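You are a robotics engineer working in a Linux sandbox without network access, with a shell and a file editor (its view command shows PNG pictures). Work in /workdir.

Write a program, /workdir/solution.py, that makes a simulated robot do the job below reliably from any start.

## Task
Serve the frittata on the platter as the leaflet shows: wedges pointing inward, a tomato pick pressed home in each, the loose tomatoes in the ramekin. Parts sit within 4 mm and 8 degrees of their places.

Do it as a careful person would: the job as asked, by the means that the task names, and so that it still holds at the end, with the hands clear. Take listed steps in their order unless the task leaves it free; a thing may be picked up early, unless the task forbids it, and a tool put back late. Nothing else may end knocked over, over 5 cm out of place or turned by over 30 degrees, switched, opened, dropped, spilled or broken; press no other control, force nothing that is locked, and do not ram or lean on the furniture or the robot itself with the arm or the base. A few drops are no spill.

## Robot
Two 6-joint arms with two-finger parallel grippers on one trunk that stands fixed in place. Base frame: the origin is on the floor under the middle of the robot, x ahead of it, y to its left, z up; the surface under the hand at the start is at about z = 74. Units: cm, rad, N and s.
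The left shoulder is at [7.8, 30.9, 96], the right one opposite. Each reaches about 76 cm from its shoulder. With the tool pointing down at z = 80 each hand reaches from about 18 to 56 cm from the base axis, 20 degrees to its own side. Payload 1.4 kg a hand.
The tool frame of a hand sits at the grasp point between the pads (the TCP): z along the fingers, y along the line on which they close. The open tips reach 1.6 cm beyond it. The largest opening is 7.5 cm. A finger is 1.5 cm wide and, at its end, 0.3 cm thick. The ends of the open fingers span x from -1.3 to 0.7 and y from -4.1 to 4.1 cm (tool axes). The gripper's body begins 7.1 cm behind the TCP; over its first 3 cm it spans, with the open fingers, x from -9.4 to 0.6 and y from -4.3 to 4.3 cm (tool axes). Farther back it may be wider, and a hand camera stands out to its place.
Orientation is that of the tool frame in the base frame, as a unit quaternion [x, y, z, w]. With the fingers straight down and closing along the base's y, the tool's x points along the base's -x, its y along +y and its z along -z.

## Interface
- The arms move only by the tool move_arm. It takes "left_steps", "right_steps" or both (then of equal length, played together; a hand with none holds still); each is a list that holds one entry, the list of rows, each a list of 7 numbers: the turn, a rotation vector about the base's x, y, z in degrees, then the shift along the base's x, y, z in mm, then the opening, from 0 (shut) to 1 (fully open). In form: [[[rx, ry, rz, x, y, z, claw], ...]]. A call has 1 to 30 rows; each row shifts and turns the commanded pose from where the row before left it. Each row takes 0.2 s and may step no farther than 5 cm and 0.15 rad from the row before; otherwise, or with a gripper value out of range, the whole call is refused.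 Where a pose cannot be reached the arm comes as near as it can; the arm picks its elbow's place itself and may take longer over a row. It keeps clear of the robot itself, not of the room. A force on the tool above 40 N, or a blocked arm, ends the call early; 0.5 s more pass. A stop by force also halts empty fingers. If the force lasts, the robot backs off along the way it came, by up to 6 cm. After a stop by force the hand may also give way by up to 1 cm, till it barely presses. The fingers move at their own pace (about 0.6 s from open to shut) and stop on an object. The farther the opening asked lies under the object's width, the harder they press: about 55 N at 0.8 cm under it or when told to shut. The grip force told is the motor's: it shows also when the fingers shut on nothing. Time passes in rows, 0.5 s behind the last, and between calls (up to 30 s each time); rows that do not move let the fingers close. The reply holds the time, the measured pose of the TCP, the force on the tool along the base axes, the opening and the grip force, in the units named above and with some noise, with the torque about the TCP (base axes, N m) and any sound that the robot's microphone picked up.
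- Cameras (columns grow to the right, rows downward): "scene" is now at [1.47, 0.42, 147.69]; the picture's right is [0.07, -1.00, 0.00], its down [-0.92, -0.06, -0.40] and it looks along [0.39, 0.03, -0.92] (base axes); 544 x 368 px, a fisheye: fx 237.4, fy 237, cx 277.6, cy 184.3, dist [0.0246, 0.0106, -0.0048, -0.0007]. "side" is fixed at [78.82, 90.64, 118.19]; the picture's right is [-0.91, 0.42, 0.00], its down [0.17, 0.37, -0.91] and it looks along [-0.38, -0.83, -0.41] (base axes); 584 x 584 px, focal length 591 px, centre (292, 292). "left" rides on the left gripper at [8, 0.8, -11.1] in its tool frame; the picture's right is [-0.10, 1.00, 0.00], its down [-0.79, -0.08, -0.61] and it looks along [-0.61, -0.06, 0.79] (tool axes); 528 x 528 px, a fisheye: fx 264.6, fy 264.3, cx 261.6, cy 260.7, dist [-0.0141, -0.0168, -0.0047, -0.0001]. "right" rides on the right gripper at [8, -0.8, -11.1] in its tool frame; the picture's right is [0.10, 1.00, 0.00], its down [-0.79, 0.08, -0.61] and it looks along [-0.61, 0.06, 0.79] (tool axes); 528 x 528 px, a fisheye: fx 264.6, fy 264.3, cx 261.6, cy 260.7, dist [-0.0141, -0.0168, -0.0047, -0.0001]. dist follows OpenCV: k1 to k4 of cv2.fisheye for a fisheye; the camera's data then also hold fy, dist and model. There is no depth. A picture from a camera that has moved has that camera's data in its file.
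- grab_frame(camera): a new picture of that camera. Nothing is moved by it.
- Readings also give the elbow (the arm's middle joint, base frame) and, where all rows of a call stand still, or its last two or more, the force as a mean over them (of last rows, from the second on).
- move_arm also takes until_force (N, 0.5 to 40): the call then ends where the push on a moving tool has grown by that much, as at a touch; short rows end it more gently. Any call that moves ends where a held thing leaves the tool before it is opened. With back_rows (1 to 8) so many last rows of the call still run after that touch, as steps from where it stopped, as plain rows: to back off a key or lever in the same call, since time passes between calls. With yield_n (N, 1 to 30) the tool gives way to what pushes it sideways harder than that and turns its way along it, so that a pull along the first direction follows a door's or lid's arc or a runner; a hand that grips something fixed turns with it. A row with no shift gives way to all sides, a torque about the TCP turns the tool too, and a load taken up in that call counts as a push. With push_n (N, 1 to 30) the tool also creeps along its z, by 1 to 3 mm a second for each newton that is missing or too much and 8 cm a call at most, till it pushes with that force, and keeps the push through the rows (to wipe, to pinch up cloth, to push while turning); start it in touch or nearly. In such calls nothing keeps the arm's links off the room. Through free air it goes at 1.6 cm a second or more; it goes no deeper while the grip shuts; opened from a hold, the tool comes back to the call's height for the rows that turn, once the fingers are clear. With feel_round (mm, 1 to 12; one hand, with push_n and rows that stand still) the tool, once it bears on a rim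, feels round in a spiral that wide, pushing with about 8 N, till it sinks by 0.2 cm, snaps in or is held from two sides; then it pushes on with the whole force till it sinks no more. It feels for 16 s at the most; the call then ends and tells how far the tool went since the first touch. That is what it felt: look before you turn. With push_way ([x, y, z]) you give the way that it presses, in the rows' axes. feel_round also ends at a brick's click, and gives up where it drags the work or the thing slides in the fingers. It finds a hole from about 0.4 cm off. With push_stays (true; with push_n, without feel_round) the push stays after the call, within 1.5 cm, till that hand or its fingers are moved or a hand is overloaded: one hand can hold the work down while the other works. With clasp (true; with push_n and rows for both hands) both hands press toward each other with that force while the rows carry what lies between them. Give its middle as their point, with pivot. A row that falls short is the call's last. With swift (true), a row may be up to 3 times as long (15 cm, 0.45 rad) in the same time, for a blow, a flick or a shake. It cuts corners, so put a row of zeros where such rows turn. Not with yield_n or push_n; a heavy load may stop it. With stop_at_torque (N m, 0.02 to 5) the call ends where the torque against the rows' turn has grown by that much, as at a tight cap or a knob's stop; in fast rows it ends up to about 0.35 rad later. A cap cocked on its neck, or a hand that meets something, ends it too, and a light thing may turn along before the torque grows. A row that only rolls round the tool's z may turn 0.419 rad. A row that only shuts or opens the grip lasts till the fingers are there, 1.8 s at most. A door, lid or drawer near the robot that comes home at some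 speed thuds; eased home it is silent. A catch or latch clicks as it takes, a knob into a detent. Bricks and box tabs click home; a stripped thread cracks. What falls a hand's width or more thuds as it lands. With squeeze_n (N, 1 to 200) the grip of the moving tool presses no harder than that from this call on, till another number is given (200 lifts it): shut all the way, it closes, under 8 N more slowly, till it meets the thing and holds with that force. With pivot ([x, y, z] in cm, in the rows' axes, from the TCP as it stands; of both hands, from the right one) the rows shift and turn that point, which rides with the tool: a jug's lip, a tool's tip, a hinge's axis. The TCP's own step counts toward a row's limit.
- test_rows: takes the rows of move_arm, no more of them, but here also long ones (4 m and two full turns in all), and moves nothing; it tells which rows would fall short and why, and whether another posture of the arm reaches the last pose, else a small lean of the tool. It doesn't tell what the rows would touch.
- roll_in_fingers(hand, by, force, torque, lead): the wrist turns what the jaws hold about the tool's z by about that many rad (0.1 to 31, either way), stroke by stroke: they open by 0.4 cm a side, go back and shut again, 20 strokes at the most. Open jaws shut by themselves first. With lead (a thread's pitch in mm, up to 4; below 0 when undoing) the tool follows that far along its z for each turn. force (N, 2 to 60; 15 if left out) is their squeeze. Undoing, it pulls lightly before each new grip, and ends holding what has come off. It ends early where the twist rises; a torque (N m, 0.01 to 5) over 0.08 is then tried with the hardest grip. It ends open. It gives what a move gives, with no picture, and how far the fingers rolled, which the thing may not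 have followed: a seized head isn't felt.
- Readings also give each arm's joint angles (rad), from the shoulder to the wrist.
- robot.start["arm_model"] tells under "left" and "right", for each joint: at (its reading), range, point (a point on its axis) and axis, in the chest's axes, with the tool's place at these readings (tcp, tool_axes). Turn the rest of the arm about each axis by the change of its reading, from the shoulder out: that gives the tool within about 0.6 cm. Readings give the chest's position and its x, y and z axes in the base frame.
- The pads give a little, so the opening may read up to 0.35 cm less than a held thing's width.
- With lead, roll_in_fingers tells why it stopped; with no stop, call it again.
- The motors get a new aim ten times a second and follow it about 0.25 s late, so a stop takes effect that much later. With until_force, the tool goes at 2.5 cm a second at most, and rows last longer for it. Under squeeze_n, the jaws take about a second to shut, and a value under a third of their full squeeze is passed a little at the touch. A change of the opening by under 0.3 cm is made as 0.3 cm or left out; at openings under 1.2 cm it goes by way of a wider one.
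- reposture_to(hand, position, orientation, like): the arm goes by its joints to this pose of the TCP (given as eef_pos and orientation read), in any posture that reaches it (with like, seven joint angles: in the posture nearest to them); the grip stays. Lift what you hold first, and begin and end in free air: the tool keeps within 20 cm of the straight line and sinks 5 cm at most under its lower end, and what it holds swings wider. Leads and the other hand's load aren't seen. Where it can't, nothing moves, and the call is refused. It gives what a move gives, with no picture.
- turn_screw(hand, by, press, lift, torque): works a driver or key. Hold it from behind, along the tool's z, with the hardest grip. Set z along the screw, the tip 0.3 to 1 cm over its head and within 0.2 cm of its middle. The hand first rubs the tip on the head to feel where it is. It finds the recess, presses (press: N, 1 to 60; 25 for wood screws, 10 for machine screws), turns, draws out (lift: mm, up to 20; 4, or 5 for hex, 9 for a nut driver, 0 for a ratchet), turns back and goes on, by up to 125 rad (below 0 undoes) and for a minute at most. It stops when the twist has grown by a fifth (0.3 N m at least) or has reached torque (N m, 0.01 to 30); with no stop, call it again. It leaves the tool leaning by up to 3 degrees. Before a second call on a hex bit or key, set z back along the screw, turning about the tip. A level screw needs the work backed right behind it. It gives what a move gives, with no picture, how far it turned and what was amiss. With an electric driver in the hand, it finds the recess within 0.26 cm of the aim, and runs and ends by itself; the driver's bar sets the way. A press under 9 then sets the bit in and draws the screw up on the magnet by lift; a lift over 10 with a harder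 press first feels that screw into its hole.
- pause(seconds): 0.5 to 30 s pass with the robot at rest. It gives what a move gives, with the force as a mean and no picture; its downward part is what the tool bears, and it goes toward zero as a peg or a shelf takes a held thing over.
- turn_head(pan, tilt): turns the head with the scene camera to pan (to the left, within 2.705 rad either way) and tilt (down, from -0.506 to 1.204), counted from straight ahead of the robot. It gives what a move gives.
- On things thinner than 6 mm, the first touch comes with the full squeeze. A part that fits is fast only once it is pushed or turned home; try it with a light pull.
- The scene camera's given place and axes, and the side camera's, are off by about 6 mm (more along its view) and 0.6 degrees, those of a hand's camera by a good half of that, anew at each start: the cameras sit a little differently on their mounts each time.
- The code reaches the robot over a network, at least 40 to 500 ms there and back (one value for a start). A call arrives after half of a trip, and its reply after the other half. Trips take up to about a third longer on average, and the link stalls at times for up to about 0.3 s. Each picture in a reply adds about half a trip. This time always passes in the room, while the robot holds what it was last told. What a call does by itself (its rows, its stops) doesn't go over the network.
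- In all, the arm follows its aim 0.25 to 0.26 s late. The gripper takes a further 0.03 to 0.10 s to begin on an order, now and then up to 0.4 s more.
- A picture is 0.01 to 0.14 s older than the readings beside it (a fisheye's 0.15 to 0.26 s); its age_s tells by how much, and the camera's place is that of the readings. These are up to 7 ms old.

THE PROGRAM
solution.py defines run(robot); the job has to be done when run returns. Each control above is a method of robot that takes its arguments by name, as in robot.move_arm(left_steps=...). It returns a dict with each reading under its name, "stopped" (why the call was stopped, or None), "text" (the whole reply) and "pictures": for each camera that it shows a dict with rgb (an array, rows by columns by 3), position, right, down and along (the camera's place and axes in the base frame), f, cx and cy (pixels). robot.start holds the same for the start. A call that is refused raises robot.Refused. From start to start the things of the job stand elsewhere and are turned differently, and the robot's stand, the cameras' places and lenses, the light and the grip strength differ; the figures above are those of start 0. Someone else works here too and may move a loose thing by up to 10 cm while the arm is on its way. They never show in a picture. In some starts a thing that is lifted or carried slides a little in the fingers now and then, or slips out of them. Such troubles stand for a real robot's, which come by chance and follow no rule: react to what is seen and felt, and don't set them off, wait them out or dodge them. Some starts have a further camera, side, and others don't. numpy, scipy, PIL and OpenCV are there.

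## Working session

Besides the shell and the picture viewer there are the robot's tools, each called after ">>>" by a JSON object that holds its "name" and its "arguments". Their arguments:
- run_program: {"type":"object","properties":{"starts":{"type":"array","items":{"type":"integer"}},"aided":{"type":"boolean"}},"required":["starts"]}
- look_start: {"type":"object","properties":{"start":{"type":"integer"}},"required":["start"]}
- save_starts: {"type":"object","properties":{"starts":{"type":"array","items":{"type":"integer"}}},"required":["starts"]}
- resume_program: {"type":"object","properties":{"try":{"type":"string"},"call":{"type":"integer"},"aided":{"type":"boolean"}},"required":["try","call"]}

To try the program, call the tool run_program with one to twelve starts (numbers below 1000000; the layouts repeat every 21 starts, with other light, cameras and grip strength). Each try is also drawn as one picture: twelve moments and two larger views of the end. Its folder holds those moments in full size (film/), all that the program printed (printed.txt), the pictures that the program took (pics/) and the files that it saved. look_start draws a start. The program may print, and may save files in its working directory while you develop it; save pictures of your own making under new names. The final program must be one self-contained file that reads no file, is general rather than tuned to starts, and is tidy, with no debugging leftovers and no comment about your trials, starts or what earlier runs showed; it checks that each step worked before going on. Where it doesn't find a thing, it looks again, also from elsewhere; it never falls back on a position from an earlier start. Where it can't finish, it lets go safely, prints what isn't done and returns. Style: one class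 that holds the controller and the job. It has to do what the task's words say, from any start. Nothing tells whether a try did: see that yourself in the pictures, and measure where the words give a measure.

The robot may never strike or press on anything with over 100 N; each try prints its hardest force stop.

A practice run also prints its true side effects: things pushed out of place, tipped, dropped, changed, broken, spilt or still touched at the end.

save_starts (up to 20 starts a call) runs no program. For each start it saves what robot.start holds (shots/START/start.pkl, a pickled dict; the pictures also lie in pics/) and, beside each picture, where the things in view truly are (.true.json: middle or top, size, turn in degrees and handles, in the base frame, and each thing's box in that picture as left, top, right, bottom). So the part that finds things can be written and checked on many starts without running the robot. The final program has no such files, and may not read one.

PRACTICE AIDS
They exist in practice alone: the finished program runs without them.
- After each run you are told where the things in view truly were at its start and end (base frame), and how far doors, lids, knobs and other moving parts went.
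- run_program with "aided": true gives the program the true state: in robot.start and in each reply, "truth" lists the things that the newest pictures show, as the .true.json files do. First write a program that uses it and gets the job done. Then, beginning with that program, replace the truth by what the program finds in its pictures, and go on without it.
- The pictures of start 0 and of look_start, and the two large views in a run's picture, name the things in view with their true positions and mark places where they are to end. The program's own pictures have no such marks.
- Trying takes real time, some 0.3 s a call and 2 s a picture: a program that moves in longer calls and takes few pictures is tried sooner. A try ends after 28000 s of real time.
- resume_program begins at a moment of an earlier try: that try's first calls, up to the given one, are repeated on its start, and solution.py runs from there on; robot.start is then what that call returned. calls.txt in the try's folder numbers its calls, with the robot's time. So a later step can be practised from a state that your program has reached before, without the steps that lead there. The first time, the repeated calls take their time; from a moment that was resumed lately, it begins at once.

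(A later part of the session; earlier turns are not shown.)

```bash
cd /workdir; cat src/e_motion.py; cat src/f_look.py
```

```text
# ---------------------------------------------------------------- the controller and the job

HOME = {"left": pose(DOWNWARD, [28, 37, 97]), "right": pose(DOWNWARD, [28, -33, 97])}
# Postures of the survey: the TCP's place, then yaw, bank and tilt in degrees.
SURVEY = {
    "right": [(33, -33, 100, 15, -10, 35), (40, -9, 90, 15, 40, 45), (44, 2, 89, -25, -5, 40), (33, -22, 88, -40, 0, 0),
              (57, -27, 89, 0, -10, 30), (59, -31, 89, 5, -5, 20), (55, -11, 88, 75, 10, 40), (33, 1, 89, 70, -10, 15),
              (48, -33, 91, 70, -10, -25), (48, -22, 87, 110, 0, -20), (33, -34, 88, 50, -10, -15)],
    "left": [(37, 46, 92, 10, 5, 10), (42, 8, 88, 0, -15, 45), (42, 9, 89, 65, 0, -20), (38, 18, 87, 40, 0, -25),
             (57, 20, 90, -20, -35, 30), (54, 40, 98, 0, -5, 25), (49, 42, 93, -25, -20, 30), (30, 46, 92, 0, -30, 35),
             (41, 22, 89, -75, 40, 45), (54, 40, 90, -80, 15, -25), (48, -1, 95, -90, 20, 10)],
}
ORDER = ("ramekin", "tomato", "wedge", "pick")
PATIENCE = 14
MOST_STEPS = 120
GENTLY, SNUGLY, FIRMLY, NO_LIMIT = 3, 14, 21, 200
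# An order to close farther than this counts as one to shut, with the full squeeze.
LEAST_GAP = 0.2


def survey_postures(arm, shift):
    """The postures of the survey, shifted by a vector; one that is out of reach is drawn nearer."""
    for row in SURVEY[arm.name]:
        places = row[:3] + shift - np.outer(range(8), polar(heading(row[:3] - arm.base)))
        q = joint_angles(arm, pose(tool_rotation(*deg(row[3:])), places))
        yield q[np.argmax(joint_room(arm, q) > 0)]


class FrittataServer:
    """Drives both arms and does the job. A step that goes wrong raises RuntimeError and is tried anew."""

    def __init__(self, robot):
        self.robot, self.reply = robot, robot.start
        self.left, self.right = self.arms = [read_arm(robot.start, hand) for hand in HANDS]
        for arm in self.arms:
            arm.command = read_angles(arm, self.read_pose(arm))
            arm.seat = inverse(self.read_pose(arm)) @ camera_pose(robot.start["pictures"][arm.name])
            arm.rival = arm_spheres(self.other(arm), joint_angles(self.other(arm), HOME[self.other(arm).name]))
            arm.midlines = [0.0]
            arm.way, arm.claw, arm.load, arm.held, arm.grip = np.zeros(6), 1.0, None, None, 0.0
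            arm.lag, arm.lag_doubt = np.r_[LAG_MEAN.ravel(), np.zeros(6)], np.diag(np.r_[LAG_SPREAD ** 2, np.diag(OFFSET_DOUBT)])
        self.take(robot.start)
        self.scene = Record(things=[], field=distance_field(unknown_heights()), lane=None)
        self.platter, self.lost = None, []
        self.troubled, self.checked, self.failures, self.searches = False, False, Counter(), Counter()

    # ------------------------------------------------------------ readings and commands

    def read_pose(self, arm):
        return pose(Rotation.from_quat(self.reply[arm.name + "_orientation"]).as_matrix(), self.reply[arm.name + "_eef_pos"])

    def take(self, reply):
        self.reply = reply
        for arm in self.arms:
            arm.reading = read_angles(arm, self.read_pose(arm))
            arm.gap, arm.squeeze = reply[arm.name + "_finger_gap"], reply[arm.name + "_gripper_force"]

    def other(self, arm):
        return self.right if arm is self.left else self.left

    def send(self, arms, commands, **options):
        """Plays a list of commanded joint angles for each arm; tells whether all of it ran."""
        paths = [np.clip([arm.command, *path], np.maximum(arm.low, [-9, -9, 0.05, -9, -9, -9]) + 0.005,
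                         arm.high - 0.005) for arm, path in zip(arms, commands)]
        coarse, times = [tool_pose(arm, path) for arm, path in zip(arms, paths)], [0]
        for i in range(len(paths[0]) - 1):
            twists = np.array([twist_to(poses[i], poses[i + 1]) for poses in coarse])
            count = int(max(norm(twists[:, :3]).max() / 0.125, norm(twists[:, 3:]).max() / 4)) + 1
            times += list(i + np.arange(1, count + 1) / count)
        paths = [np.stack([np.interp(times, np.arange(len(path)), joint) for joint in path.T], -1) for path in paths]
        for first in range(0, len(times) - 1, 30):
            rows = {}
            for arm, path in zip(arms, paths):
                poses = tool_pose(arm, np.vstack([arm.command, path[first + 1:first + 31]]))
                rows[arm.name + "_steps"] = [[np.r_[np.degrees(step[:3]), 10 * step[3:], arm.claw].tolist()
                                              for step in map(twist_to, poses, poses[1:])]]
            self.take(self.robot.move_arm(**rows, **options))
            short = re.search(r"out of reach.*?row (\d+)", self.reply["text"])
            for arm, path in zip(arms, paths):
                arm.command = path[first:first + 31][int(short[1]) if short else -1]
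                arm.lag_doubt[24:, 24:] += 25 * OFFSET_DOUBT * bool(short)
            if self.reply["stopped"]:
                self.take_stop()
            if self.reply["stopped"] or short:
                return False
        return True

    def take_stop(self):
        """After a stop the robot counts its rows from where the hands are."""
        for arm in self.arms:
            arm.command, arm.lag[24:] = arm.reading, 0
            arm.lag_doubt[24:], arm.lag_doubt[:, 24:] = 0, 0
            arm.lag_doubt[24:, 24:] = OFFSET_DOUBT
            if arm.load and "(%s hand): the held thing left" % arm.name in self.reply["stopped"]:
                self.lose_load(arm)

    def follow(self, arms, paths, touching=False, **options):
        """Leads the arms through true joint angles, with commands that allow for their flaws and their friction.

        At the end the joints are eased, or else the next jolt would make them slip on.
        """
        commands, ways = [], []
        for arm, path in zip(arms, paths):
            at, way, steps = true_angles(arm), np.zeros(6), []
            for goal in path:
                moving = (np.abs(goal - at) > 0.002) | (way * (goal - at) > 0)
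                way, at = np.where(moving, np.sign(goal - at), way), np.where(moving, goal, at)
                reading, flank = at, np.where(way, way, arm.way)
                for _ in range(2):
                    reading = reading + at - true_angles(arm, reading, flank)
                steps.append(command_for(arm, reading, np.where(way, way, REST_DRIVE * flank)))
            commands.append(steps + steps[-1:] * 3 + [command_for(arm, reading, REST_DRIVE * flank)])
            ways.append(way)
        arrived = self.send(arms, commands, **options)
        for arm, way, steps in zip(arms, ways, commands):
            arm.way = np.where(way, way, arm.way)
            if arrived and not touching and way.any():
                self.learn_lag(arm, steps[-2], way)
        if not arrived:
            raise RuntimeError(self.reply["stopped"] or "a pose was out of reach")

    @staticmethod
    def learn_lag(arm, command, way):
        """A Kalman step on how far the joints that moved trail their command."""
        terms = lag_terms(arm, arm.reading, way)[way != 0]
        surprise = (command - arm.reading)[way != 0] * 1e3 - terms @ arm.lag
        arm.lag_doubt[24:, 24:] += np.diag([0.02] * 3 + [0.3] * 3)
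        spread = terms @ arm.lag_doubt @ terms.T + 6 * np.eye(len(terms))
        if surprise @ np.linalg.solve(spread, surprise) > 60:
            # The hand may have met something; if large steps keep ending so, the commanded pose is not what it was taken for.
            arm.lag_doubt[24:, 24:] += 4 * OFFSET_DOUBT * way.all()
            return
        gain = arm.lag_doubt @ terms.T @ np.linalg.inv(spread)
        arm.lag += gain @ surprise
        arm.lag_doubt -= gain @ terms @ arm.lag_doubt

    def fingers(self, arm, gap, squeeze=NO_LIMIT):
        arm.claw = min(gap / FULL_GAP, 1.0)
        for _ in range(1 if gap else 2):
            self.send([arm], [[arm.command]], squeeze_n=squeeze)

    def close_on(self, arm, width):
        """Closes the fingers by position until they press lightly; tells whether they did so near this width.

        A mere limit on the squeeze can be passed at the touch, by enough to dent food. The fingers go by whole
        millimetres, counted from where they were last shut, and press on hard if they end half a millimetre
        short of the order; so the order lies almost that much over the millimetre that is meant.
        """
        margin, aim = 0.2 + 0.2 * width, width - 0.03
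        while True:
            self.fingers(arm, max(round(aim, 1), LEAST_GAP) + 0.045)
            aim = min(aim, arm.gap) - max(0.04 * width, 0.09)
            if arm.squeeze > 1.1 or aim < width - margin:
                return arm.squeeze > 1.1 and abs(arm.gap - width) < margin
            # Their least step would squash a tomato, so they take a new run for the next millimetre.
            self.fingers(arm, arm.gap + 0.5)

    def relax(self, arms):
        """Takes the push out of arms that were sent farther than they got."""
        self.send(arms, [[command_for(arm, arm.reading, REST_DRIVE * arm.way)] * 2 for arm in arms])

    # ------------------------------------------------------------ moves

    def swing(self, arm, *stations):
        """Goes through postures by the joints. What a picture told of the hand's own place holds only nearby."""
        if np.abs(stations[-1] - arm.reading).max() > 0.4:
            arm.slack = np.zeros(6)
        path, pace = [true_angles(arm)], 0.06 if arm.load else 0.09
        for station in stations:
            start = path[-1]
            path += [start + t * (station - start) for t in eased(int(4 + np.abs(station - start).max() / pace))]
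        self.follow([arm], [path[1:]])

    def line(self, arm, goal, pace=1.2, **options):
        """Leads the tool straight to a pose."""
        start = true_pose(arm)
        twist = twist_to(start, goal)
        count = int(max(6, 2 + norm(twist[3:]) / pace, 2 + norm(twist[:3]) / 0.06))
        self.follow([arm], [joint_angles(arm, np.array([nudged(start, t * twist) for t in eased(count)]))], **options)

    def settle(self, arm, goal, tolerance=0.12, point=PAD, tries=4, **options):
        """Brings a point of the tool to where it is in this pose, with less heed to its height."""
        for _ in range(tries):
            q = true_angles(arm)
            lack = norm((apply(goal, point) - apply(tool_pose(arm, q), point)) * [1, 1, 0.5])
            step = trim(arm, q, goal, point)
            if lack < tolerance or not step.any():
                return
            if lack > 0.6:
                self.line(arm, goal, **options)
            else:
                self.follow([arm], [q + np.outer(eased(6), step)], **options)

    def descend(self, arm, goal, height=1.6):
        self.settle(arm, backed(goal, height), 0.2, tries=2)
        self.settle(arm, goal)

    def rise(self, arm):
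        self.line(arm, raised(arm, true_pose(arm), HOVER), touching=True)

    def hover(self, arm, goal):
        self.travel(arm, joint_angles(arm, raised(arm, goal, HOVER)))

    def travel(self, arm, goal, meeting=False):
        """Goes to a posture by a way that keeps clear of everything; the other arm makes way."""
        start, other = true_angles(arm), self.other(arm)
        stations = plan_way(self.scene, arm, start, goal, arm.gap if arm.load else arm.claw * FULL_GAP)
        between = apart(arm_spheres(arm, postures(start, stations)), arm_spheres(other, true_angles(other)))
        if not meeting and (between.min() < min(7, between[0] - 0.5) or between[-1] < 10):
            self.park(other)
        self.swing(arm, *stations)

    def park(self, arm):
        if norm(pos(true_pose(arm)) - pos(HOME[arm.name])) > 3:
            self.travel(arm, joint_angles(arm, HOME[arm.name]), meeting=True)

    # ------------------------------------------------------------ looking

    def all(self, *kinds, home=None):
        return [thing for thing in self.scene.things if thing.kind in kinds and home in (None, thing.home)]

    def look(self, arm):
        view = make_view(self.robot.grab_frame(camera=arm.name)["pictures"][arm.name], arm, self.other(arm))
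        arm.reading = view.reading
        return view

    def survey(self):
        """Looks over the whole table, finds the things, maps all else and calibrates the arms."""
        views, things = [], self.scene.things
        for arm in self.arms:
            if things:
                self.park(arm)
            arm.claw = 1.0
            self.swing(arm, joint_angles(arm, HOME[arm.name]))
        for shift in (0, 3, -3)[:1 if things else 3]:
            for arm in self.arms:
                for q in survey_postures(arm, np.array([-abs(shift), shift, abs(shift)])):
                    self.swing(arm, q)
                    views.append(self.look(arm))
                self.swing(arm, joint_angles(arm, HOME[arm.name]))
                arm.table = table_colour([view for view in views if view.arm is arm])
            things[:] = still_there(views, things, self.arms)
            make_out(views, things, self.arms)
            if not any(missing(things, kind) for kind in COUNTS):
                break
        for arm in self.arms:
            arm.flaw_mean, arm.flaw_hold = arm.flaws, 1e6 * np.diag(FLAW_SPREAD ** -2)
        if not self.all("platter"):
            raise RuntimeError("the platter was not found")
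        self.platter, self.lost = self.all("platter")[0], []
        align_ribs(views, self.platter, but(things, self.platter))
        self.scene.field = distance_field(map_heights(views, things))
        return views

    def lose(self, thing):
        self.scene.things = but(self.scene.things, thing)
        self.lost.append(thing)

    def lose_load(self, arm):
        arm.load.pose = true_pose(arm) @ arm.held
        self.lost.append(arm.load)
        arm.load = None

    def seek(self, thing):
        """Looks for a lost thing around its last place, and then over the whole table."""
        point, views = np.r_[thing.pose[:2, 3], TABLE + 1], []
        arm = min(self.arms, key=lambda arm: norm(point - arm.base))
        area = (norm(MAP - point) < 25) & (self.scene.field[..., 0] > 0)
        wanted, arm.claw = {thing.kind, "pick" if pierced(thing) else thing.kind}, 1.0
        for count in range(5 if thing.kind != "platter" else 0):
            self.travel(arm, viewpoint(self.scene, arm, point, views, distances=(8, 12) if count < 3 else (14, 18)))
            views.append(self.look(arm))
            for found in find_things(views, self.scene.things, area) if count in (2, 4) else []:
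                found.tries = thing.tries
                self.scene.things.append(found)
                wanted.discard(found.kind)
            if not wanted:
                return
        self.survey()

    def move_platter(self, frame):
        for thing in [thing for thing in self.scene.things if rides(self.platter, thing)]:
            thing.pose = frame @ inverse(self.platter.pose) @ thing.pose
        self.platter.pose = frame

    def observe(self, arm, focus=(), loose=(), reach=30, felt=False):
        """Takes a picture where the hand is, and fits what it holds, the things in focus and the hand's own place to it."""
        view = self.look(arm)
        if arm.load:
            arm.load.pose = view.tool @ arm.held
        self.refit([view], focus, loose, [arm.load] if arm.load else [], reach, felt)
        arm.slack = view.slack
        if arm.load:
            self.refit_load(arm, view)
        return view

    def refit_load(self, arm, view):
        """Fits what the hand holds anew, since it may have slid in the fingers."""
        load = arm.load
        load.pose = view.tool @ arm.held
        pin_depth(tie(load, 0.08, 0.08, 0.15, 0.15), view)
        if load.kind == "pick":
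            # Its outline tells too little of its lean toward the camera.
            load.hold[:3, :3] += np.outer(view.tool[:3, 1], view.tool[:3, 1]) / 0.004 ** 2
        adjust([view], [load], (6, 3, 1.5), self.scene.things, reach=16)
        share = load.shown / len(outline(load.parts[0], UP * 99)[0])
        if share > 0.4 and load.match > 0.6:
            arm.held = inverse(view.tool) @ load.pose
            if share > 0.52 and load.kind != "ramekin":
                arm.midlines.append(off_midline(load, arm.held))
        arm.held = centred(arm, load, arm.held)
        load.pose = view.tool @ arm.held

    def refit(self, views, focus=(), loose=(), others=(), reach=30, felt=False):
        """Fits the things in focus anew, of which the loose ones may be a little off; those around them are landmarks.

        A thing in focus that is not found counts as lost, unless the fingers have just felt it.
        """
        things, leeway = self.scene.things, 0.03 * len(views) ** 2
        near = [thing for thing in things if among(thing, focus) or any(
            norm(pos(thing.pose) - pos(view.tool)) < 14 + 1.5 * thing.parts[0].size for view in views)]
        before = [thing.pose for thing in near]

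        def tied(thing):
            hold_still(thing, among(thing, loose), leeway)
            return pin_depth(thing, views[0]) if felt and among(thing, focus) and held_by_sides(thing, views[0].tool) else thing

        for thing in loose:
            adjust(views, [tied(thing)], (5, 2.5), [*others, *but(things, thing)], reach)
        adjust(views, [tied(thing) for thing in near], (4, 2, 1.2), [*others, *but(things, *near)],
               arms=[arm for arm in self.arms if any(view.arm is arm for view in views)])
        kept = focus if len(views) > 1 else loose
        if among(self.platter, kept):
            align_ribs(views, self.platter, [*others, *but(things, self.platter)])
        after, gone = [thing.pose for thing in near], [thing for thing in focus if vanished(thing, things) and not felt]
        for thing, frame in zip(near, before):
            thing.pose = frame
        for thing in gone:
            if reach < 30 or not among(thing, loose):
                return self.refit(views, focus, [*but(loose, thing), thing], others)
            self.lose(thing)
            raise RuntimeError("the %s is not where it was" % thing.kind)
        for thing, frame in sorted(zip(near, after), key=lambda pair: pair[0] is not self.platter):
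            if among(thing, kept) and among(thing, focus) and clearly_seen(thing):
                if thing is self.platter:
                    self.move_platter(frame)
                thing.pose = frame

    def inspect(self, arm, thing, count=2):
        """Looks down on a thing from several sides and fits it anew; on the platter also all that is served there."""
        views = []
        for _ in range(count):
            self.travel(arm, viewpoint(self.scene, arm, pos(thing.pose), views))
            views.append(self.look(arm))
        served = [self.platter, *self.all("ramekin", "wedge", home=True)]
        self.refit(views, [thing, *served] if rim_gap(thing, pos(self.platter.pose)) < 0 else [thing], [thing])
        if thing.kind in ("wedge", "ramekin") and thing.match < 0.78:
            # One end of it may have come to rest on something.
            tipped = thing.pose @ placed(about(1, deg([22, 10])), HEEL, HEEL) if thing.kind == "wedge" else [shifted(thing.pose, 0.4 * UP)]
            rival = fitted(views, thing.kind, tipped, but(self.scene.things, thing))
            if rival.match > thing.match + 0.1:
                thing.pose, thing.match = rival.pose, rival.match
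        if not clearly_seen(thing):
            self.lose(thing)
            raise RuntimeError("the %s is not seen clearly" % thing.kind)
        thing.inspected = True

    def sight_pick(self, arm):
        """Fits the pick in a hand to the pictures of both hands, at whatever angle it is."""
        views, rivals = [self.look(arm), self.look(self.other(arm))], []
        for angle in tip_angle(arm.held), *deg([25, 45, 65, 90, 115]):
            remount(views)
            pick = make_thing("pick", views[0].tool @ pose(about(1, angle - tip_angle(arm.held)) @ rot(arm.held), pos(arm.held)))
            adjust(views, [tie(pick, 0.3, 0.3, 0.3, 0.3)], (5, 3, 1.5, 1.2), reach=10, arms=self.arms)
            rivals.append(Record(score=pick.shown * pick.match, held=inverse(views[0].tool) @ pick.pose, slack=views[1].slack))
        best = max(rivals, key=lambda rival: rival.score)
        if best.score < 20:
            raise RuntimeError("the pick is not seen in the hand")
        arm.held, self.other(arm).slack = best.held, best.slack
```

```bash
cd /workdir; cat src/g_handle.py; cat src/h_job.py; cat src/z_run.py
```

```text
    # ------------------------------------------------------------ handling things

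    def take_up(self, grasp):
        """Looks at the thing from above its grasp, goes down, grips it and lifts it; tells whether it did.

        A flat look tells too little of the distance, so for such a grasp the thing is inspected first and planned for anew.
        """
        arm, thing, planned = grasp.arm, grasp.thing, grasp.thing.pose
        if not thing.inspected and unit(pos(backed(grasp.tool, HOVER) @ arm.seat) - pos(planned))[2] < 0.6:
            self.inspect(arm, thing)
            return False
        arm.claw, thing.tries = 0.0, thing.tries + 1
        self.hover(arm, grasp.tool)
        self.fingers(arm, grasp.gap)
        self.observe(arm, [thing], [] if thing.inspected else [thing])
        if has_shifted(thing, planned):
            self.inspect(arm, thing)
            raise RuntimeError("the %s has shifted" % thing.kind)
        if not self.grip(grasp, shifted(grasp.tool, pos(thing.pose) - pos(planned))):
            self.fingers(arm, grasp.gap)
            self.rise(arm)
            self.lose(thing)
            raise RuntimeError("the grip on the %s failed" % thing.kind)
        if thing.kind == "ramekin":
            thing.pose = squared(thing, true_pose(arm))
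        self.observe(arm, [thing], [thing], 12, felt=True)
        arm.load, arm.held, arm.grip = thing, centred(arm, thing, inverse(true_pose(arm)) @ thing.pose), arm.gap
        self.scene.things, thing.origin, thing.home, thing.inspected = but(self.scene.things, thing), thing.pose, False, False
        self.rise(arm)
        return True

    def grip(self, grasp, tool):
        """Goes down to this pose, or onto the table if that is just below, and closes the fingers; tells whether they hold the thing."""
        arm, squeeze = grasp.arm, {"wedge": SNUGLY, "ramekin": FIRMLY}.get(grasp.thing.kind)
        self.descend(arm, tool)
        if hand_points(tool, grasp.gap)[:, 2].min() < TABLE + 0.2:
            self.line(arm, shifted(tool, -0.4 * UP), touching=True)
        if norm(pos(true_pose(arm)) - pos(tool)) > 0.7 or not self.close_on(arm, grasp.width):
            return False
        least = 0.9 * arm.gap - 0.15
        if squeeze:
            # Under a limit on the squeeze, the fingers keep up the grip even if the thing shifts in them.
            self.fingers(arm, 0, squeeze)
        return arm.gap > least

    def choose_release(self, arm, places):
        arm.load.pose = true_pose(arm) @ arm.held
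        release = plan_release(self.scene, arm, places())
        if release is None:
            raise RuntimeError("the %s cannot be set down as it is held" % arm.load.kind)
        return release

    def set_down(self, arm, places, focus=()):
        """Sets what the hand holds on the best of the places, which a function lists, and looks where it came to lie."""
        thing = arm.load
        for _ in range(3):
            release = self.choose_release(arm, places)
            if norm(twist_to(true_pose(arm), raised(arm, release.frame @ inverse(arm.held), HOVER)) * [6, 6, 6, 1, 1, 1]) < 2:
                break
            self.hover(arm, release.frame @ inverse(arm.held))
            self.observe(arm, focus)
        local = inverse(self.platter.pose) @ release.frame

        def goal(height):
            return raised(arm, self.platter.pose @ local @ inverse(arm.held), height)

        self.line(arm, goal(1.5))
        if focus:
            self.observe(arm, focus)
        self.settle(arm, goal(0.6), 0.15, pos(arm.held), 2)
        self.line(arm, goal(-0.1), touching=True)
        self.settle(arm, goal(-0.1), 0.15, pos(arm.held), 3, touching=True)
        self.let_go(arm, release.gap)
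        thing.pose = self.platter.pose @ local
        thing.pose = shifted(thing.pose, -fall(thing) * UP)
        if topples(thing):
            self.lose(thing)
        elif among(self.platter, focus):
            self.inspect(arm, thing)
        else:
            self.observe(arm, [*focus, thing], [thing], 12)

    def let_go(self, arm, gap):
        arm.load.pose = true_pose(arm) @ arm.held
        self.scene.things.append(arm.load)
        arm.load = None
        self.fingers(arm, gap)
        self.rise(arm)

    def lay_aside(self, arm, user):
        """Lays what the hand holds where it is handy for the arm that is to use it and no lost thing can be, or else where it was."""
        arm.load.pose, arm.load.tries = true_pose(arm) @ arm.held, arm.load.tries - 1
        spare = spare_places(self.scene, arm, user, arm.load, 30)
        for thing in self.lost:
            spare.costs += 200 * (norm(pos(spare.frames) - pos(thing.pose)) < thing.parts[0].size + 15)
        frames, costs = np.vstack([spare.frames, [arm.load.origin]]), np.r_[spare.costs, 150]
        self.set_down(arm, lambda: choice(np.vstack([frames, shifted(frames, 0.5 * UP)]), np.r_[costs, costs + 10]))

    def shove(self, arm, push):
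        thing = push.thing
        if not thing.inspected:
            return self.inspect(arm, thing)
        arm.claw, thing.tries = 0.0, thing.tries + 1
        self.hover(arm, push.start)
        self.observe(arm, [thing])
        self.descend(arm, push.start)
        self.line(arm, push.end, 0.4, touching=True)
        self.line(arm, shifted(true_pose(arm), 0.8 * unit(pos(push.start) - pos(push.end)) + 0.5 * UP), touching=True)
        self.rise(arm)
        thing.pose = push.after
        self.lose(thing)

    def slide_platter(self, goal):
        """Pinches the rim and draws the platter to a place."""
        way, planned = (goal - pos(self.platter.pose)) * [1, 1, 0], pos(self.platter.pose)
        pinches = [pinch for pinch in (plan_slide(self.scene, arm, self.platter, way) for arm in self.arms) if pinch]
        if not pinches:
            raise RuntimeError("the platter's rim cannot be reached")
        pinch = min(pinches, key=lambda pinch: pinch.cost)
        arm, pinch.arm.claw = pinch.arm, RIM_GAP / FULL_GAP
        self.hover(arm, pinch.tool)
        self.observe(arm, [self.platter], [self.platter])
        if norm(pos(self.platter.pose) - planned) > 1:
            raise RuntimeError("the platter has shifted")
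        self.descend(arm, shifted(pinch.tool, pos(self.platter.pose) - planned - 0.15 * UP))
        self.fingers(arm, 0, 30)
        start, frame, gone = true_pose(arm), self.platter.pose, 0.0
        try:
            for _ in range(int(norm(way) / 2.5) + 4):
                # Steps are added to the command, so that the soft joints keep the load that they have taken up.
                step = joint_angles(arm, shifted(start, min(gone + 2.5, norm(way)) * unit(way) - 0.2 * UP)) - true_angles(arm)
                if not 0.15 < arm.gap < 1.4 or not self.send([arm], [arm.command + np.outer(steady(10), step)]):
                    raise RuntimeError("the hand is not on the rim")
                gone = (apply(true_pose(arm), FINGERTIP) - apply(start, FINGERTIP)) @ unit(way)
                self.move_platter(shifted(frame, gone * unit(way)))
                if gone > norm(way) - 0.4:
                    break
        finally:
            self.relax([arm])
            self.fingers(arm, RIM_GAP)
            self.rise(arm)
            self.observe(arm, [self.platter], [self.platter])

    def pivot(self, arm):
        """While one hand holds a pick lightly by its tomato, a fingertip of the other swings its stick downward."""
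        helper = self.other(arm)
        tool, rotation = plan_pivot(self.scene, arm, helper)
        self.park(helper)
        self.travel(arm, joint_angles(arm, tool))

        def pegs(angles, backs):
            return joint_angles(helper, peg_poses(true_pose(arm), arm.held, rotation, angles, backs))

        helper.claw, aim = 0.0, TIP_ANGLE
        self.travel(helper, pegs(tip_angle(arm.held) + deg(30), 7)[0], meeting=True)
        self.sight_pick(arm)
        for _ in range(3 if tip_angle(arm.held) < MOST_TIP_ANGLE else 0):
            side = np.sign(tip_angle(arm.held) - TIP_ANGLE)
            first, last = tip_angle(arm.held) + side * deg(32), aim + side * deg(6)
            self.swing(helper, pegs(first, 2.5)[0])
            self.follow([helper], [np.vstack([pegs(first, [1.6, 0.8, 0.2]), pegs(first + eased(16) * (last - first), 0)])], touching=True)
            self.follow([helper], [pegs(last + side * deg(14), [0, 0, 1, 2.5, 4.5, 6, 7])], touching=True)
            self.fingers(arm, 0, FIRMLY)
            self.sight_pick(arm)
            if abs(tip_angle(arm.held) - TIP_ANGLE) < deg(10):
                return self.park(helper)
            aim -= np.clip(tip_angle(arm.held) - TIP_ANGLE, -0.25, 0.25)
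            self.fingers(arm, 0, GENTLY)
        raise RuntimeError("the pick does not turn in the fingers")

    def press_home(self, arm):
        """Pushes down at the tip of the held pick, harder and harder, until it is heard to snap in.

        The joints give way as far as the push loads them. The robot may stop the hand for that, but the push has acted by then.
        """
        rest, give = arm.command, jacobian(arm, arm.reading, apply(arm.held, PICK_TIP))[:3].T @ -UP / STIFFNESS
        for force in range(5, 36, 5):
            self.send([arm], [arm.command + np.outer([0.25, 0.5, 0.75, 1, 1, 1], rest + force * give - arm.command)])
            snapped = "snap" in self.reply["text"]
            if snapped or not arm.load:
                break
        self.relax([arm])
        if not snapped:
            raise RuntimeError("the pick did not go home")

    def enter_hole(self, arm, wedge):
        """Lowers the tip of the held pick into the hole.

        Where it stalls, it is tried a little nearer and farther. The hole's funnel draws the wedge toward
        a tip that is off, which tells where to aim.
        """
        def goal(height):
            upright = turn_between(rot(true_pose(arm)) @ arm.held[:3, 2], UP) @ rot(true_pose(arm))
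            return placed(upright, pos(arm.held), apply(wedge.pose, PICK_SEAT) + height * UP + aim + offset * polar(heading(upright[:, 2])))

        aim = np.zeros(3)
        for offset in (0, -0.2, 0.3, -0.5, 0.6, -0.2, 0.2):
            hole = apply(wedge.pose, HOLE)
            self.line(arm, goal(2.8), touching=True)
            self.observe(arm, [wedge], [wedge])
            aim = np.clip(aim + bool(offset) * (hole - apply(wedge.pose, HOLE)) * [1, 1, 0], -0.4, 0.4)
            self.settle(arm, goal(2.5), 0.1, apply(arm.held, PICK_TIP))
            self.line(arm, goal(0.7), 0.4, touching=True)
            if apply(true_pose(arm), pos(arm.held))[2] < apply(wedge.pose, PICK_SEAT)[2] + 1.3:
                return self.line(arm, goal(-0.1), touching=True)
            self.line(arm, shifted(true_pose(arm), 1.5 * UP), touching=True)
        raise RuntimeError("the pick missed the hole")

    def pierce(self, arm, wedge):
        """Leads the held pick into the hole of a wedge and presses it home."""
        release = self.choose_release(arm, lambda: pick_places(wedge, arm.held))
        self.hover(arm, shifted(release.frame @ inverse(arm.held), 1.5 * UP))
        self.observe(arm, [wedge], [wedge])
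        self.enter_hole(arm, wedge)
        self.press_home(arm)
        wedge.pose = shifted(wedge.pose, (apply(true_pose(arm), pos(arm.held)) - apply(wedge.pose, PICK_SEAT)) * [1, 1, 0])
        arm.load, wedge.parts, wedge.home, wedge.tries = None, PIERCED_WEDGE, False, 0
        self.true_up(arm, wedge)
        self.fingers(arm, release.gap)
        self.rise(arm)
        self.inspect(arm, wedge)

    def true_up(self, arm, wedge):
        """Piercing draws a wedge a little aside; the hand lifts it by its pick just clear of the floor and centres it in its slot."""
        self.observe(arm, [wedge], [wedge], 12, felt=True)
        held, lack = inverse(true_pose(arm)) @ wedge.pose, twist_to(wedge.pose, nearest_slot(self.platter, wedge)) * [0, 0, 1, 1, 1, 0]
        if norm(lack * [0, 0, 2, 1, 1, 0]) > 0.15:
            goal = shifted(nudged(wedge.pose, lack), 0.2 * UP) @ inverse(held)
            self.line(arm, goal, touching=True)
            self.settle(arm, goal, 0.08, pos(held), touching=True)
            wedge.pose = nudged(wedge.pose, twist_to(wedge.pose, true_pose(arm) @ held) * [0, 0, 1, 1, 1, 0])

    # ------------------------------------------------------------ the job

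    def best_grasp(self, arms, things, places, limit):
        """A good grasp by one of the arms on one of the things, the first ones first; `places` tells where a thing is to go."""
        options = []
        for arm in arms:
            for thing in things:
                grasp = plan_grasp(self.scene, arm, thing, places(arm, thing), limit)
                if grasp:
                    grasp.cost += 1.5 * thing.tries
                    options.append(grasp)
                    if grasp.cost < 1.5:
                        break
            if any(grasp.cost < 3 for grasp in options):
                break
        return min(options, key=lambda grasp: grasp.cost, default=None)

    def fetch(self, arms, kind, places):
        """Takes up a thing of this kind and returns the arm that holds it; where none can be taken as it lies, makes one handier."""
        things = sorted(self.all(kind, home=False), key=lambda thing: norm(pos(thing.pose) - pos(self.platter.pose)))
        things = self.strays(kind)[:1] or things
        grasp = self.best_grasp(arms, [thing for thing in things if not on_its_side(thing)], lambda arm, thing: places, 7)
        if grasp is None:
            self.make_handy(arms[0], things)
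        return grasp.arm if grasp and self.take_up(grasp) else None

    def make_handy(self, user, things):
        """Moves one of the things to a free place near the arm that is to use it, or else gives one a push."""
        for wedge in filter(on_its_side, things):
            self.find_hole(user, wedge)
        grasp = self.best_grasp([user, self.other(user)], things, lambda arm, thing: spare_places(self.scene, arm, user, thing), 20)
        for thing in things:
            if thing.kind in SHOVES and (grasp is None or grasp.cost > 14 + 3 * thing.tries):
                push = plan_shove(self.scene, user, thing)
                if push:
                    return self.shove(user, push)
        if grasp is None:
            self.lose(things[0])
            raise RuntimeError("no %s can be reached" % things[0].kind)
        if self.take_up(grasp):
            self.lay_aside(grasp.arm, user)

    def find_hole(self, arm, wedge):
        """Looks at both faces of a wedge on its side, and turns its model so that the face with the hole is its top."""
        flips, views = pose(about(0, FLIPS), np.zeros(3)), []
        for face in wedge.pose @ flips:
            self.travel(arm, viewpoint(self.scene, arm, apply(face, HOLE), (), unit(face[:3, 2] + 0.6 * UP), (4, 7)))
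            views.append(self.look(arm))
        self.refit(views, [wedge], [wedge])
        depths = [hole_depth(views, face, but(self.scene.things, wedge)) for face in wedge.pose @ flips]
        wedge.pose, wedge.hole_seen = wedge.pose @ flips[np.argmax(depths)], np.ptp(depths) > 0.15

    def clear(self, things):
        """Lays one of these things aside; tells whether there was any."""
        for thing in things:
            if thing.tries < 4:
                thing.tries += 1
                self.make_handy(self.left if thing.kind == "wedge" else self.right, [thing])
                return True
        return False

    def bring_platter(self, goal):
        """Takes one step toward having the platter at a place."""
        lane = np.linspace(pos(self.platter.pose), goal, 12)
        beside = [thing for thing in self.all(*ORDER) if not rides(self.platter, thing)]
        if not self.clear(thing for thing in beside if in_the_way(thing, lane)):
            self.slide_platter(goal)
            for thing in beside:
                if rim_gap(thing, lane) < 0.3:
                    self.lose(thing)

    def strays(self, *kinds):
        """The things of these kinds that lie on or against the platter, but not in their place."""
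        return [thing for thing in self.all(*kinds, home=False) if rim_gap(thing, pos(self.platter.pose)) < 0.3]

    def serve(self, kind):
        ahead, aside, _ = pos(self.platter.pose) - self.scene.lane[-1]
        if not -4 < ahead < 2.5 or abs(aside) > 3.5:
            self.bring_platter(self.scene.lane[-1])
        elif not self.clear(self.strays(*ORDER[ORDER.index(kind) + 1:])):
            getattr(self, "serve_" + kind)()

    def serve_ramekin(self):
        if self.fetch([self.right], "ramekin", ramekin_places(self.platter)):
            self.set_down(self.right, lambda: ramekin_places(self.platter), [self.platter])

    def serve_tomato(self):
        ramekin = self.all("ramekin", home=True)[0]
        if self.fetch([self.right], "tomato", None):
            self.set_down(self.right, lambda: tomato_places(self.right, self.platter, ramekin, self.all("tomato")), [ramekin])

    def serve_wedge(self):
        """Fills the slot in which a wedge lies amiss, or else the farthest empty one."""
        spots, strays = pos(slots(self.platter)), self.strays("wedge")[:1]
        costs = norm(spots - pos(strays[0].pose)) if strays else -norm(spots - self.left.base)
        for wedge in but(self.all("wedge"), *strays):
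            costs[distance_to(wedge, spots) < 2.2] = np.inf

        def places():
            return choice(slots(self.platter)[[costs.argmin()]])

        if np.isinf(costs.min()):
            return self.make_handy(self.left, strays)
        arm = self.fetch(self.arms, "wedge", places())
        if arm:
            self.set_down(arm, places, [self.platter])

    def bare_wedges(self):
        return [wedge for wedge in self.all("wedge", home=True) if not pierced(wedge)]

    def serve_pick(self):
        arm = self.right
        wedge = max(self.bare_wedges(), key=lambda wedge: norm(pos(wedge.pose) - arm.base))
        if self.fetch([arm], "pick", None):
            self.pivot(arm)
            self.pierce(arm, wedge)

    def take_stock(self):
        """Marks what is in its place."""
        for pick, wedge in itertools.product(self.all("pick"), self.all("wedge")):
            if norm(pos(pick.pose) - apply(wedge.pose, PICK_SEAT)) < 0.3:
                self.scene.things, wedge.parts = but(self.scene.things, pick), PIERCED_WEDGE
        for kind in ORDER:
            for thing in self.all(kind):
                thing.home = in_place(self.scene.things, self.platter, thing)

    def search(self, kind):
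        self.searches[kind] += 1
        self.survey()

    def check(self):
        self.inspect(self.right, self.platter, 3)
        self.checked = True

    def next_step(self):
        """The name of the first thing that is still to be done and has not failed too often, and the method for it."""
        self.take_stock()
        ready = {"ramekin": True, "tomato": self.all("ramekin", home=True), "wedge": True, "pick": self.bare_wedges()}
        for kind in ORDER:
            if ready[kind] and self.failures[kind] < PATIENCE:
                if self.all(kind, home=False):
                    return kind, lambda: self.serve(kind)
                if missing(self.scene.things, kind) and self.searches[kind] < 2:
                    return kind, lambda: self.search(kind)
        return (None, None) if self.checked or self.failures["check"] >= PATIENCE else ("check", self.check)

    def recover(self):
        """Frees the hands after a step went wrong, and looks for whatever got lost."""
        for arm in self.arms:
            if arm.load and (arm.gap < 0.4 * arm.grip or arm.squeeze < 0.5):
                self.lose_load(arm)
            if not arm.load and arm.squeeze > 0.5:
                self.fingers(arm, arm.gap + 1.4)
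            if clearance(self.scene, arm, true_angles(arm)[None], arm.gap, load_points(arm))[0] < 1.5:
                self.rise(arm)
        for arm in self.arms:
            if arm.load:
                self.lay_aside(arm, arm)
        while self.lost:
            if missing(self.scene.things, self.lost[0].kind):
                self.seek(self.lost[0])
            del self.lost[:1]

    def step(self):
        """Does the next step; tells whether there was one."""
        name = "recovery"
        try:
            if self.failures[name] < PATIENCE and (self.troubled or self.lost):
                self.recover()
            self.troubled = False
            name, action = (None, None) if any(arm.load for arm in self.arms) else self.next_step()
            if name:
                self.checked = False
                action()
        except (RuntimeError, ValueError, self.robot.Refused) as trouble:
            print("trying again:", trouble)
            self.failures[name] += 1
            self.troubled = True
        return name is not None

    def begin(self):
        self.survey()
        self.scene.lane = np.linspace(pos(self.platter.pose), workplace(self.scene, self.arms, self.platter), 12)

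    def withdraw(self, arm):
        """Lowers and lets go of whatever the hand still holds, and takes the hand away."""
        try:
            if arm.load:
                height = apply(true_pose(arm), load_points(arm))[:, 2].min() - TABLE
                self.line(arm, shifted(true_pose(arm), -height * UP), touching=True)
                self.let_go(arm, arm.gap + 1.5)
            self.park(arm)
        except (RuntimeError, self.robot.Refused) as trouble:
            print("the %s hand is not clear: %s" % (arm.name, trouble))

    def report(self):
        served = Counter(thing.kind for thing in self.all(*ORDER, home=True))
        served["pick"] = sum(map(pierced, self.scene.things))
        undone = ["%s (%d of %d)" % (kind, COUNTS[kind] - served[kind], COUNTS[kind]) for kind in ORDER if served[kind] < COUNTS[kind]]
        print("not in place: " + ", ".join(undone) if undone else "the frittata is served")

    def do_job(self):
        try:
            self.begin()
            for _ in range(MOST_STEPS):
                if not self.step():
                    break
        except (RuntimeError, self.robot.Refused) as trouble:
            print("giving up:", trouble)
        for arm in self.arms:
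            self.withdraw(arm)
        self.report()


def run(robot):
    FrittataServer(robot).do_job()
```

```bash
cd /workdir; cat dev/wrap_dev.py; cat dev/k15.py; cat sub.py; ls runs | tail -40
```

```text
import pickle, copy, os, json, time, glob, traceback, sys
np.set_printoptions(precision=2, suppress=True, linewidth=220)
DBG = None
def dbg(*a):
    print(*a, file=DBG, flush=True)
class Counting:
    def __init__(s, robot, n): s.r, s.n, s.start, s.Refused, s.truth, s.clock = robot, n, robot.start, robot.Refused, [], 0
    def __getattr__(s, name):
        f = getattr(s.r, name)
        def call(**k):
            r = f(**k); s.n += 1; s.clock = r.get("clock", s.clock)
            if r.get("truth"): s.truth = r["truth"]
            for ln in r["text"].split("\n"):
                if name != "grab_frame" and not ln.startswith(('clock', 'left_', 'right_', 'chest', 'head pan', 'left joints allow', 'right joints allow', 'stops so far')): dbg('   TEXT', s.n, ln[:200])
            return r
        return call
def yawd(T): return round(float(np.degrees(heading(T[:3, 0]))), 1)
class Dev(FrittataServer):
    def say(s, *a): dbg('[%d %.0fs]' % (s.robot.n, s.robot.clock), *a)
    def truth_of(s, t):
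        m = [u for u in s.robot.truth if u['name'].split()[-1] == t.kind]
        if not m: return ''
        u = min(m, key=lambda u: norm(np.array(u['centre']) - pos(t.pose)))
        return 'true %s %s/%s' % (u['centre'], u['yaw'], u['tilt'])
    def overlay(s, view, tag):
        k = 1.5; im = cv2.resize((255 * (view.rgb[..., ::-1] / 255.) ** .75).astype(np.uint8), None, fx=k, fy=k, interpolation=cv2.INTER_CUBIC)
        for t in s.scene.things + [a.load for a in s.arms if a.load]:
            for part in t.parts:
                P, _ = outline(part, apply(inverse(t.pose), pos(view.eye)))
                for p in project(view, apply(t.pose, P))[::2]: cv2.circle(im, tuple(np.int32((p.clip(-999, 2000) * k - .5) * 16)), 12, (255, 255, 0), -1, cv2.LINE_AA, 4)
        os.makedirs('ov', exist_ok=True); cv2.imwrite('ov/%04d_%s.jpg' % (s.robot.n, tag), im)
    def observe(s, arm, focus=(), loose=(), *a, **k):
        before = [t.pose for t in focus]; held = arm.held; s.seen = None
        state = copy.deepcopy(dict(arms=s.arms, things=s.scene.things, focus=focus, loose=loose, platter=s.platter))
        try: return super().observe(arm, focus, loose, *a, **k)
        finally:
            v = s.seen; s.overlay(v, arm.name[0])
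            os.makedirs('obs', exist_ok=True); pickle.dump((state, arm.name, s.pic, s.robot.truth), open('obs/%04d.pkl' % s.robot.n, 'wb'))
            s.say('  obs', arm.name[0], 'slack', v.slack * 1e3, *['| %s %s %s d%s m%.2f/%d %s' % (t.kind, pos(t.pose), yawd(t.pose), twist_to(b, t.pose) * [57, 57, 57, 1, 1, 1], t.match, t.due, s.truth_of(t)) for t, b in zip(focus, before)],
                  *(['| HELD %s at %s d%s m%.2f/%d b%.0f %s' % (pos(arm.held), pos(true_pose(arm) @ arm.held), twist_to(held, arm.held) * [57, 57, 57, 1, 1, 1], arm.load.match, arm.load.due, np.degrees(tip_angle(arm.held)), s.truth_of(arm.load))] if arm.load else []))
    def inspect(s, arm, thing, *a):
        b = thing.pose; s.views = []; s.pics = []; state = copy.deepcopy(dict(arms=s.arms, things=s.scene.things, platter=s.platter, thing=thing))
        try: super().inspect(arm, thing, *a)
        finally:
            os.makedirs('ins', exist_ok=True); pickle.dump((state, arm.name, s.pics, [v.way for v in s.views], s.robot.truth), open('ins/%04d.pkl' % s.robot.n, 'wb'))
            for i, v in enumerate(s.views): s.overlay(v, 'i%d' % i)
            L = inverse(s.platter.pose) @ thing.pose; k = (np.floor(heading(pos(L)) / SECTOR) + .5) * SECTOR
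            s.say('  INSPECT', thing.kind, 'd', twist_to(b, thing.pose) * [57, 57, 57, 1, 1, 1], 'm%.2f/%d' % (thing.match, thing.due), 'local', pos(L) @ about(2, k) - [9.08, 0, 2.1] if thing.kind == 'wedge' else pos(L), '%.0f' % np.degrees(wrap(heading(L[:3, 0]) - k)), 'platter', pos(s.platter.pose), yawd(s.platter.pose), 'elev', [round(np.degrees(np.arcsin(unit(pos(v.eye) - pos(thing.pose))[2]))) for v in s.views]); s.views = []
    def sight_pick(s, arm):
        b = arm.held; s.views = []; s.pics = []; state = copy.deepcopy(dict(arms=s.arms, things=s.scene.things))
        try: super().sight_pick(arm)
        finally:
            arm.load.pose = s.views[0].tool @ arm.held; v = s.views[1]; v.slack = v.arm.slack; v.tool, v.eye = mounted(v, v.arm.flaws)
            for i, v in enumerate(s.views): s.overlay(v, 's%d' % i)
            os.makedirs('two', exist_ok=True); pickle.dump((state, s.pics, s.robot.truth), open('two/%04d.pkl' % s.robot.n, 'wb'))
            s.say('  SIGHT', pos(arm.held), 'b%.0f->%.0f' % tuple(np.degrees([tip_angle(b), tip_angle(arm.held)])), 'y%.2f' % arm.held[1, 2], 'at', pos(arm.load.pose), 'tilt %.0f' % np.degrees(np.arccos(arm.load.pose[2, 2])), s.truth_of(arm.load), 'hs', v.slack * 1e3)
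    def line(s, arm, goal, *a, **k):
        super().line(arm, goal, *a, **k)
        if arm.load and arm.load.kind == 'pick': s.say('  line lack', pos(goal @ arm.held) - pos(true_pose(arm) @ arm.held), s.reply[arm.name + '_ft_force'])
    def look(s, arm):
        s.pic = s.robot.grab_frame(camera=arm.name)["pictures"][arm.name]; s.pics = getattr(s, 'pics', [])[-4:] + [s.pic]; s.seen = make_view(s.pic, arm, s.other(arm)); arm.reading = s.seen.reading; s.views = getattr(s, 'views', [])[-4:] + [s.seen]; return s.seen
    def follow(s, arms, paths, touching=False, **k):
        pre = [dict(hand=a.name, n=s.robot.n, q0=a.reading, c0=a.command, w0=a.way, t0=true_angles(a), goal=np.array(p)[-1], rows=len(p), touching=touching) for a, p in zip(arms, paths)]
        try: super().follow(arms, paths, touching, **k)
        finally:
            with open('follow.pkl', 'ab') as f:
                for a, d in zip(arms, pre): pickle.dump(dict(d, q1=a.reading, c1=a.command, w1=a.way, t1=true_angles(a), F=s.reply[a.name + '_ft_force'], loads=joint_loads(a, a.reading)), f)
    def send(s, arms, commands, **k):
        r = super().send(arms, commands, **k)
        if getattr(s, 'pressing', 0): a = arms[0]; s.say('  press', s.reply[a.name + '_ft_force'], apply(true_pose(a), pos(a.held)))
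        if getattr(s, 'verbose', 0):
            a = arms[0]; J = jacobian(a, a.reading, FINGERTIP); dq = a.command - a.reading
            s.say('   send', a.name[0], apply(true_pose(a), FINGERTIP), 'dq', dq * 1e3, 'F', np.linalg.lstsq(J[:3].T, dq * STIFFNESS, rcond=None)[0], s.reply[a.name + '_ft_force'], a.gap)
        return r
    def settle(s, arm, goal, *a, **k):
        n = s.robot.n; super().settle(arm, goal, *a, **k); p = a[1] if len(a) > 1 else PAD; s.say('  settle', arm.name[0], s.robot.n - n, apply(goal, p) - apply(true_pose(arm), p))
    def fingers(s, arm, gap, *a):
        super().fingers(arm, gap, *a); s.say('  fingers %.2f' % gap, *a, (arm.gap, arm.squeeze))
    def find_hole(s, arm, wedge):
        s.views = []
        try: super().find_hole(arm, wedge)
        finally:
            for i, v in enumerate(s.views): s.overlay(v, 'h%d' % i)
            s.say('  HOLE', [hole_depth(s.views, wedge.pose @ pose(about(0, a), np.zeros(3)), but(s.scene.things, wedge)) for a in FLIPS], wedge.hole_seen, wedge.pose[:3, 2], 'm%.2f' % wedge.match)
    def press_home(s, arm):
        s.pressing = True
        try: super().press_home(arm)
        finally: s.pressing = False
    def take_up(s, g):
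        R = rot(g.tool) @ DOWNWARD; bank = np.arcsin(R[2, 1]); yaw = heading(R[:, 1]) - np.pi / 2; m = (about(2, yaw) @ about(0, bank)).T @ R
        s.say('TAKE', g.arm.name, g.thing.kind, pos(g.thing.pose), 'gap %.1f cost %.1f' % (g.gap, g.cost), 'ybt', np.degrees([wrap(yaw), bank, np.arctan2(m[2, 0], m[0, 0])]).round(), 'at', apply(inverse(g.thing.pose) @ g.tool, PAD), 'I' * g.thing.inspected); return super().take_up(g)
    def choose_release(s, arm, places):
        r = super().choose_release(arm, places); s.say('  release', pos(r.frame), yawd(r.frame), 'gap %.1f cost %.1f' % (r.gap, r.cost)); return r
    def tr(s, tag=''):
        s.robot.grab_frame(camera='scene'); T = s.robot.truth; p = [u for u in T if 'platter' in u['name']][0]; a = np.radians(p['yaw'] + 90); out = []
        for u in T:
            d = np.array(u['centre']) - p['centre']
            if 'wedge' in u['name'] and norm(d[:2]) < 13:
                k = int(np.floor((heading(d) - a) / SECTOR)) % 6; mid = (k + .5) * SECTOR + a; out.append((k, *((d @ about(2, mid))[:2] - [9.08, 0]).round(1).tolist(), round(np.degrees(wrap(np.radians(u['yaw']) - mid)))))
        s.say('TR', tag, p['centre'], p['yaw'], sorted(out))
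    def save(s):
        for a in s.arms: a.seen = None
        d = {k: v for k, v in vars(s).items() if k not in ('robot', 'seen', 'pic', 'reply', 'views', 'pics')}; d['scene'] = Record(things=s.scene.things, field=None, lane=s.scene.lane); d['reply'] = {k: v for k, v in s.reply.items() if k != 'pictures'}
        if getattr(s, 'field_id', None) != id(s.scene.field):
            s.field_id = id(s.scene.field); s.field_file = d['field_file'] = os.path.abspath('field%d.npy' % s.robot.n); np.save(s.field_file, s.scene.field.astype(np.float16))
        os.makedirs('ck', exist_ok=True); pickle.dump((s.robot.n, d), open('ck/%04d.pkl' % s.robot.n, 'wb'))
for name in ('pivot', 'pierce', 'true_up', 'slide_platter', 'shove', 'seek', 'survey', 'recover', 'lay_aside', 'set_down', 'park'):
    def make(name):
        def f(s, *a, **k):
            s.say(name.upper()); return getattr(FrittataServer, name)(s, *a, **k)
        return f
    setattr(Dev, name, make(name))
def run(robot):
    global DBG
    DBG = open('dbg.txt', 'w'); cfg = json.load(open('/workdir/dev/cfg.json')); t0 = time.time()
    if robot.start["clock"] > 0.5:
        n, d = pickle.load(open(cfg['resume'], 'rb')); s = Dev.__new__(Dev); vars(s).update(d); s.robot = Counting(robot, n)
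        s.checked = False; s.searches = getattr(s, 'searches', Counter())
        s.scene.field = np.load(s.field_file).astype(np.float32); s.field_id = id(s.scene.field)
        for t in s.scene.things: t.parts = PIERCED_WEDGE if pierced(t) else SHAPES[t.kind]
        for t in s.scene.things: t.hole_seen = False; t.inspected = getattr(t, 'inspected', False)
        for a in s.arms: a.midlines = getattr(a, 'midlines', [0.0])
        for a in s.arms: a.rival = arm_spheres(s.other(a), joint_angles(s.other(a), HOME[s.other(a).name]))
        if n == 48: s.scene.lane = np.linspace(pos(s.platter.pose), workplace(s.scene, s.arms, s.platter), 12)
    else:
        s = Dev(Counting(robot, 0)); s.begin(); s.say('found', {k: len(s.all(k)) for k in COUNTS}, pos(s.platter.pose), yawd(s.platter.pose), s.scene.lane[-1])
    import builtins; old = builtins.print
    def both(*a, **k):
        if 'file' not in k: s.say('PRINT', *a)
        old(*a, **k)
    globals()['print'] = both
    try:
        if cfg.get('script'): exec(open(cfg["script"]).read(), dict(globals(), s=s))
        else:
            for i in range(cfg.get('steps', 200)):
                s.save(); s.say('STEP', i, {k: len(s.all(k, home=True)) for k in ORDER}, sum(map(pierced, s.scene.things)), 'real %.0f' % (time.time() - t0))
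                if not s.step(): break
                if sum(s.failures.values()) > cfg.get('fails', 99): break
            s.save(); [s.withdraw(a) for a in s.arms]; s.report(); s.tr('end')
        s.save()
    except Exception:
        dbg(traceback.format_exc()); old(traceback.format_exc()[-700:])
    old('calls', s.robot.n, [len(s.all(k, home=True)) for k in ORDER[:3]], sum(map(pierced, s.scene.things)), 'real %.0f' % (time.time() - t0))
from off import *
import lib
def getins(f):
    st,hand,pics,ways,T=pickle.load(open(f,'rb'))
    arms=st['arms']; arm=[a for a in arms if a.name==hand][0]; other=[a for a in arms if a is not arm][0]
    for t in st['things']: t.parts=lib.PIERCED_WEDGE if pierced(t) else lib.SHAPES[t.kind]
    views=[]
    for p,w in zip(pics,ways): arm.way=w; views.append(make_view(p,arm,other))
    s=FrittataServer.__new__(FrittataServer); s.scene=Record(things=st['things']); s.arms=arms; s.platter=st['platter']; s.lost=[]
    return s,st['thing'],views,T
def truth(T,t):
    m=[u for u in T if u['name'].split()[-1]==t.kind]
    return min(m,key=lambda u:norm(np.array(u['centre'])-pos(t.pose))) if m else None
def one(f):
    s,thing,views,T=getins(f)
    if rim_gap(thing,pos(s.platter.pose))>=0 or len(views)<2: return
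    served=[s.platter,*s.all('ramekin','wedge',home=True)]
    try: s.refit(views,[thing,*served],[thing])
    except RuntimeError: return
    P=truth(T,s.platter)
    if not P: return
    out=[]
    for t in [thing]+but(served,thing):
        u=truth(T,t)
        if u and t is not s.platter and t.kind in('wedge','ramekin') and clearly_seen(t):
            out.append((t.kind,t is thing,pierced(t),(pos(t.pose)-pos(s.platter.pose))[:2]-(np.array(u['centre'])-P['centre'])[:2],heading(pos(t.pose)-pos(s.platter.pose)),t.shown))
    return dict(f=f,hand=views[0].arm.name,n=len(views),out=out,abs=pos(s.platter.pose)[:2]-P['centre'][:2],yaw=np.degrees(wrap(heading(s.platter.pose[:3,0])-deg(P['yaw']+90),SECTOR)),eyes=[pos(v.eye)-pos(s.platter.pose) for v in views],shown=s.platter.shown)
if __name__=='__main__':
    from multiprocessing import Pool
    F=sorted(f for r in sys.argv[2:] for f in glob.glob('../runs/%s*/ins/*.pkl'%r))
    with Pool(2) as p: R=[r for r in p.map(one,F,4) if r]
    pickle.dump(R,open(sys.argv[1],'wb'))
def sub(p,*pairs):
    p='/workdir/'+p; s=open(p).read()
    for a,b in zip(pairs[::2],pairs[1::2]):
        assert a in s,(p,a); s=s.replace(a,b)
    open(p,'w').write(s)
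063_start3
063_start30
063_start35
063_start37
063_start39
063_start4
063_start40
063_start5
064_start5
065_start28
065_start30
065_start35
065_start39
066_start35
067_start28
067_start30
067_start35
067_start39
068_start100
068_start20
068_start21
068_start22
068_start23
068_start31
068_start32
068_start33
068_start36
068_start38
068_start48
068_start76
069_start100
069_start20
069_start22
069_start31
069_start32
069_start33
070_start22
070_start31
070_start32
070_start35
```

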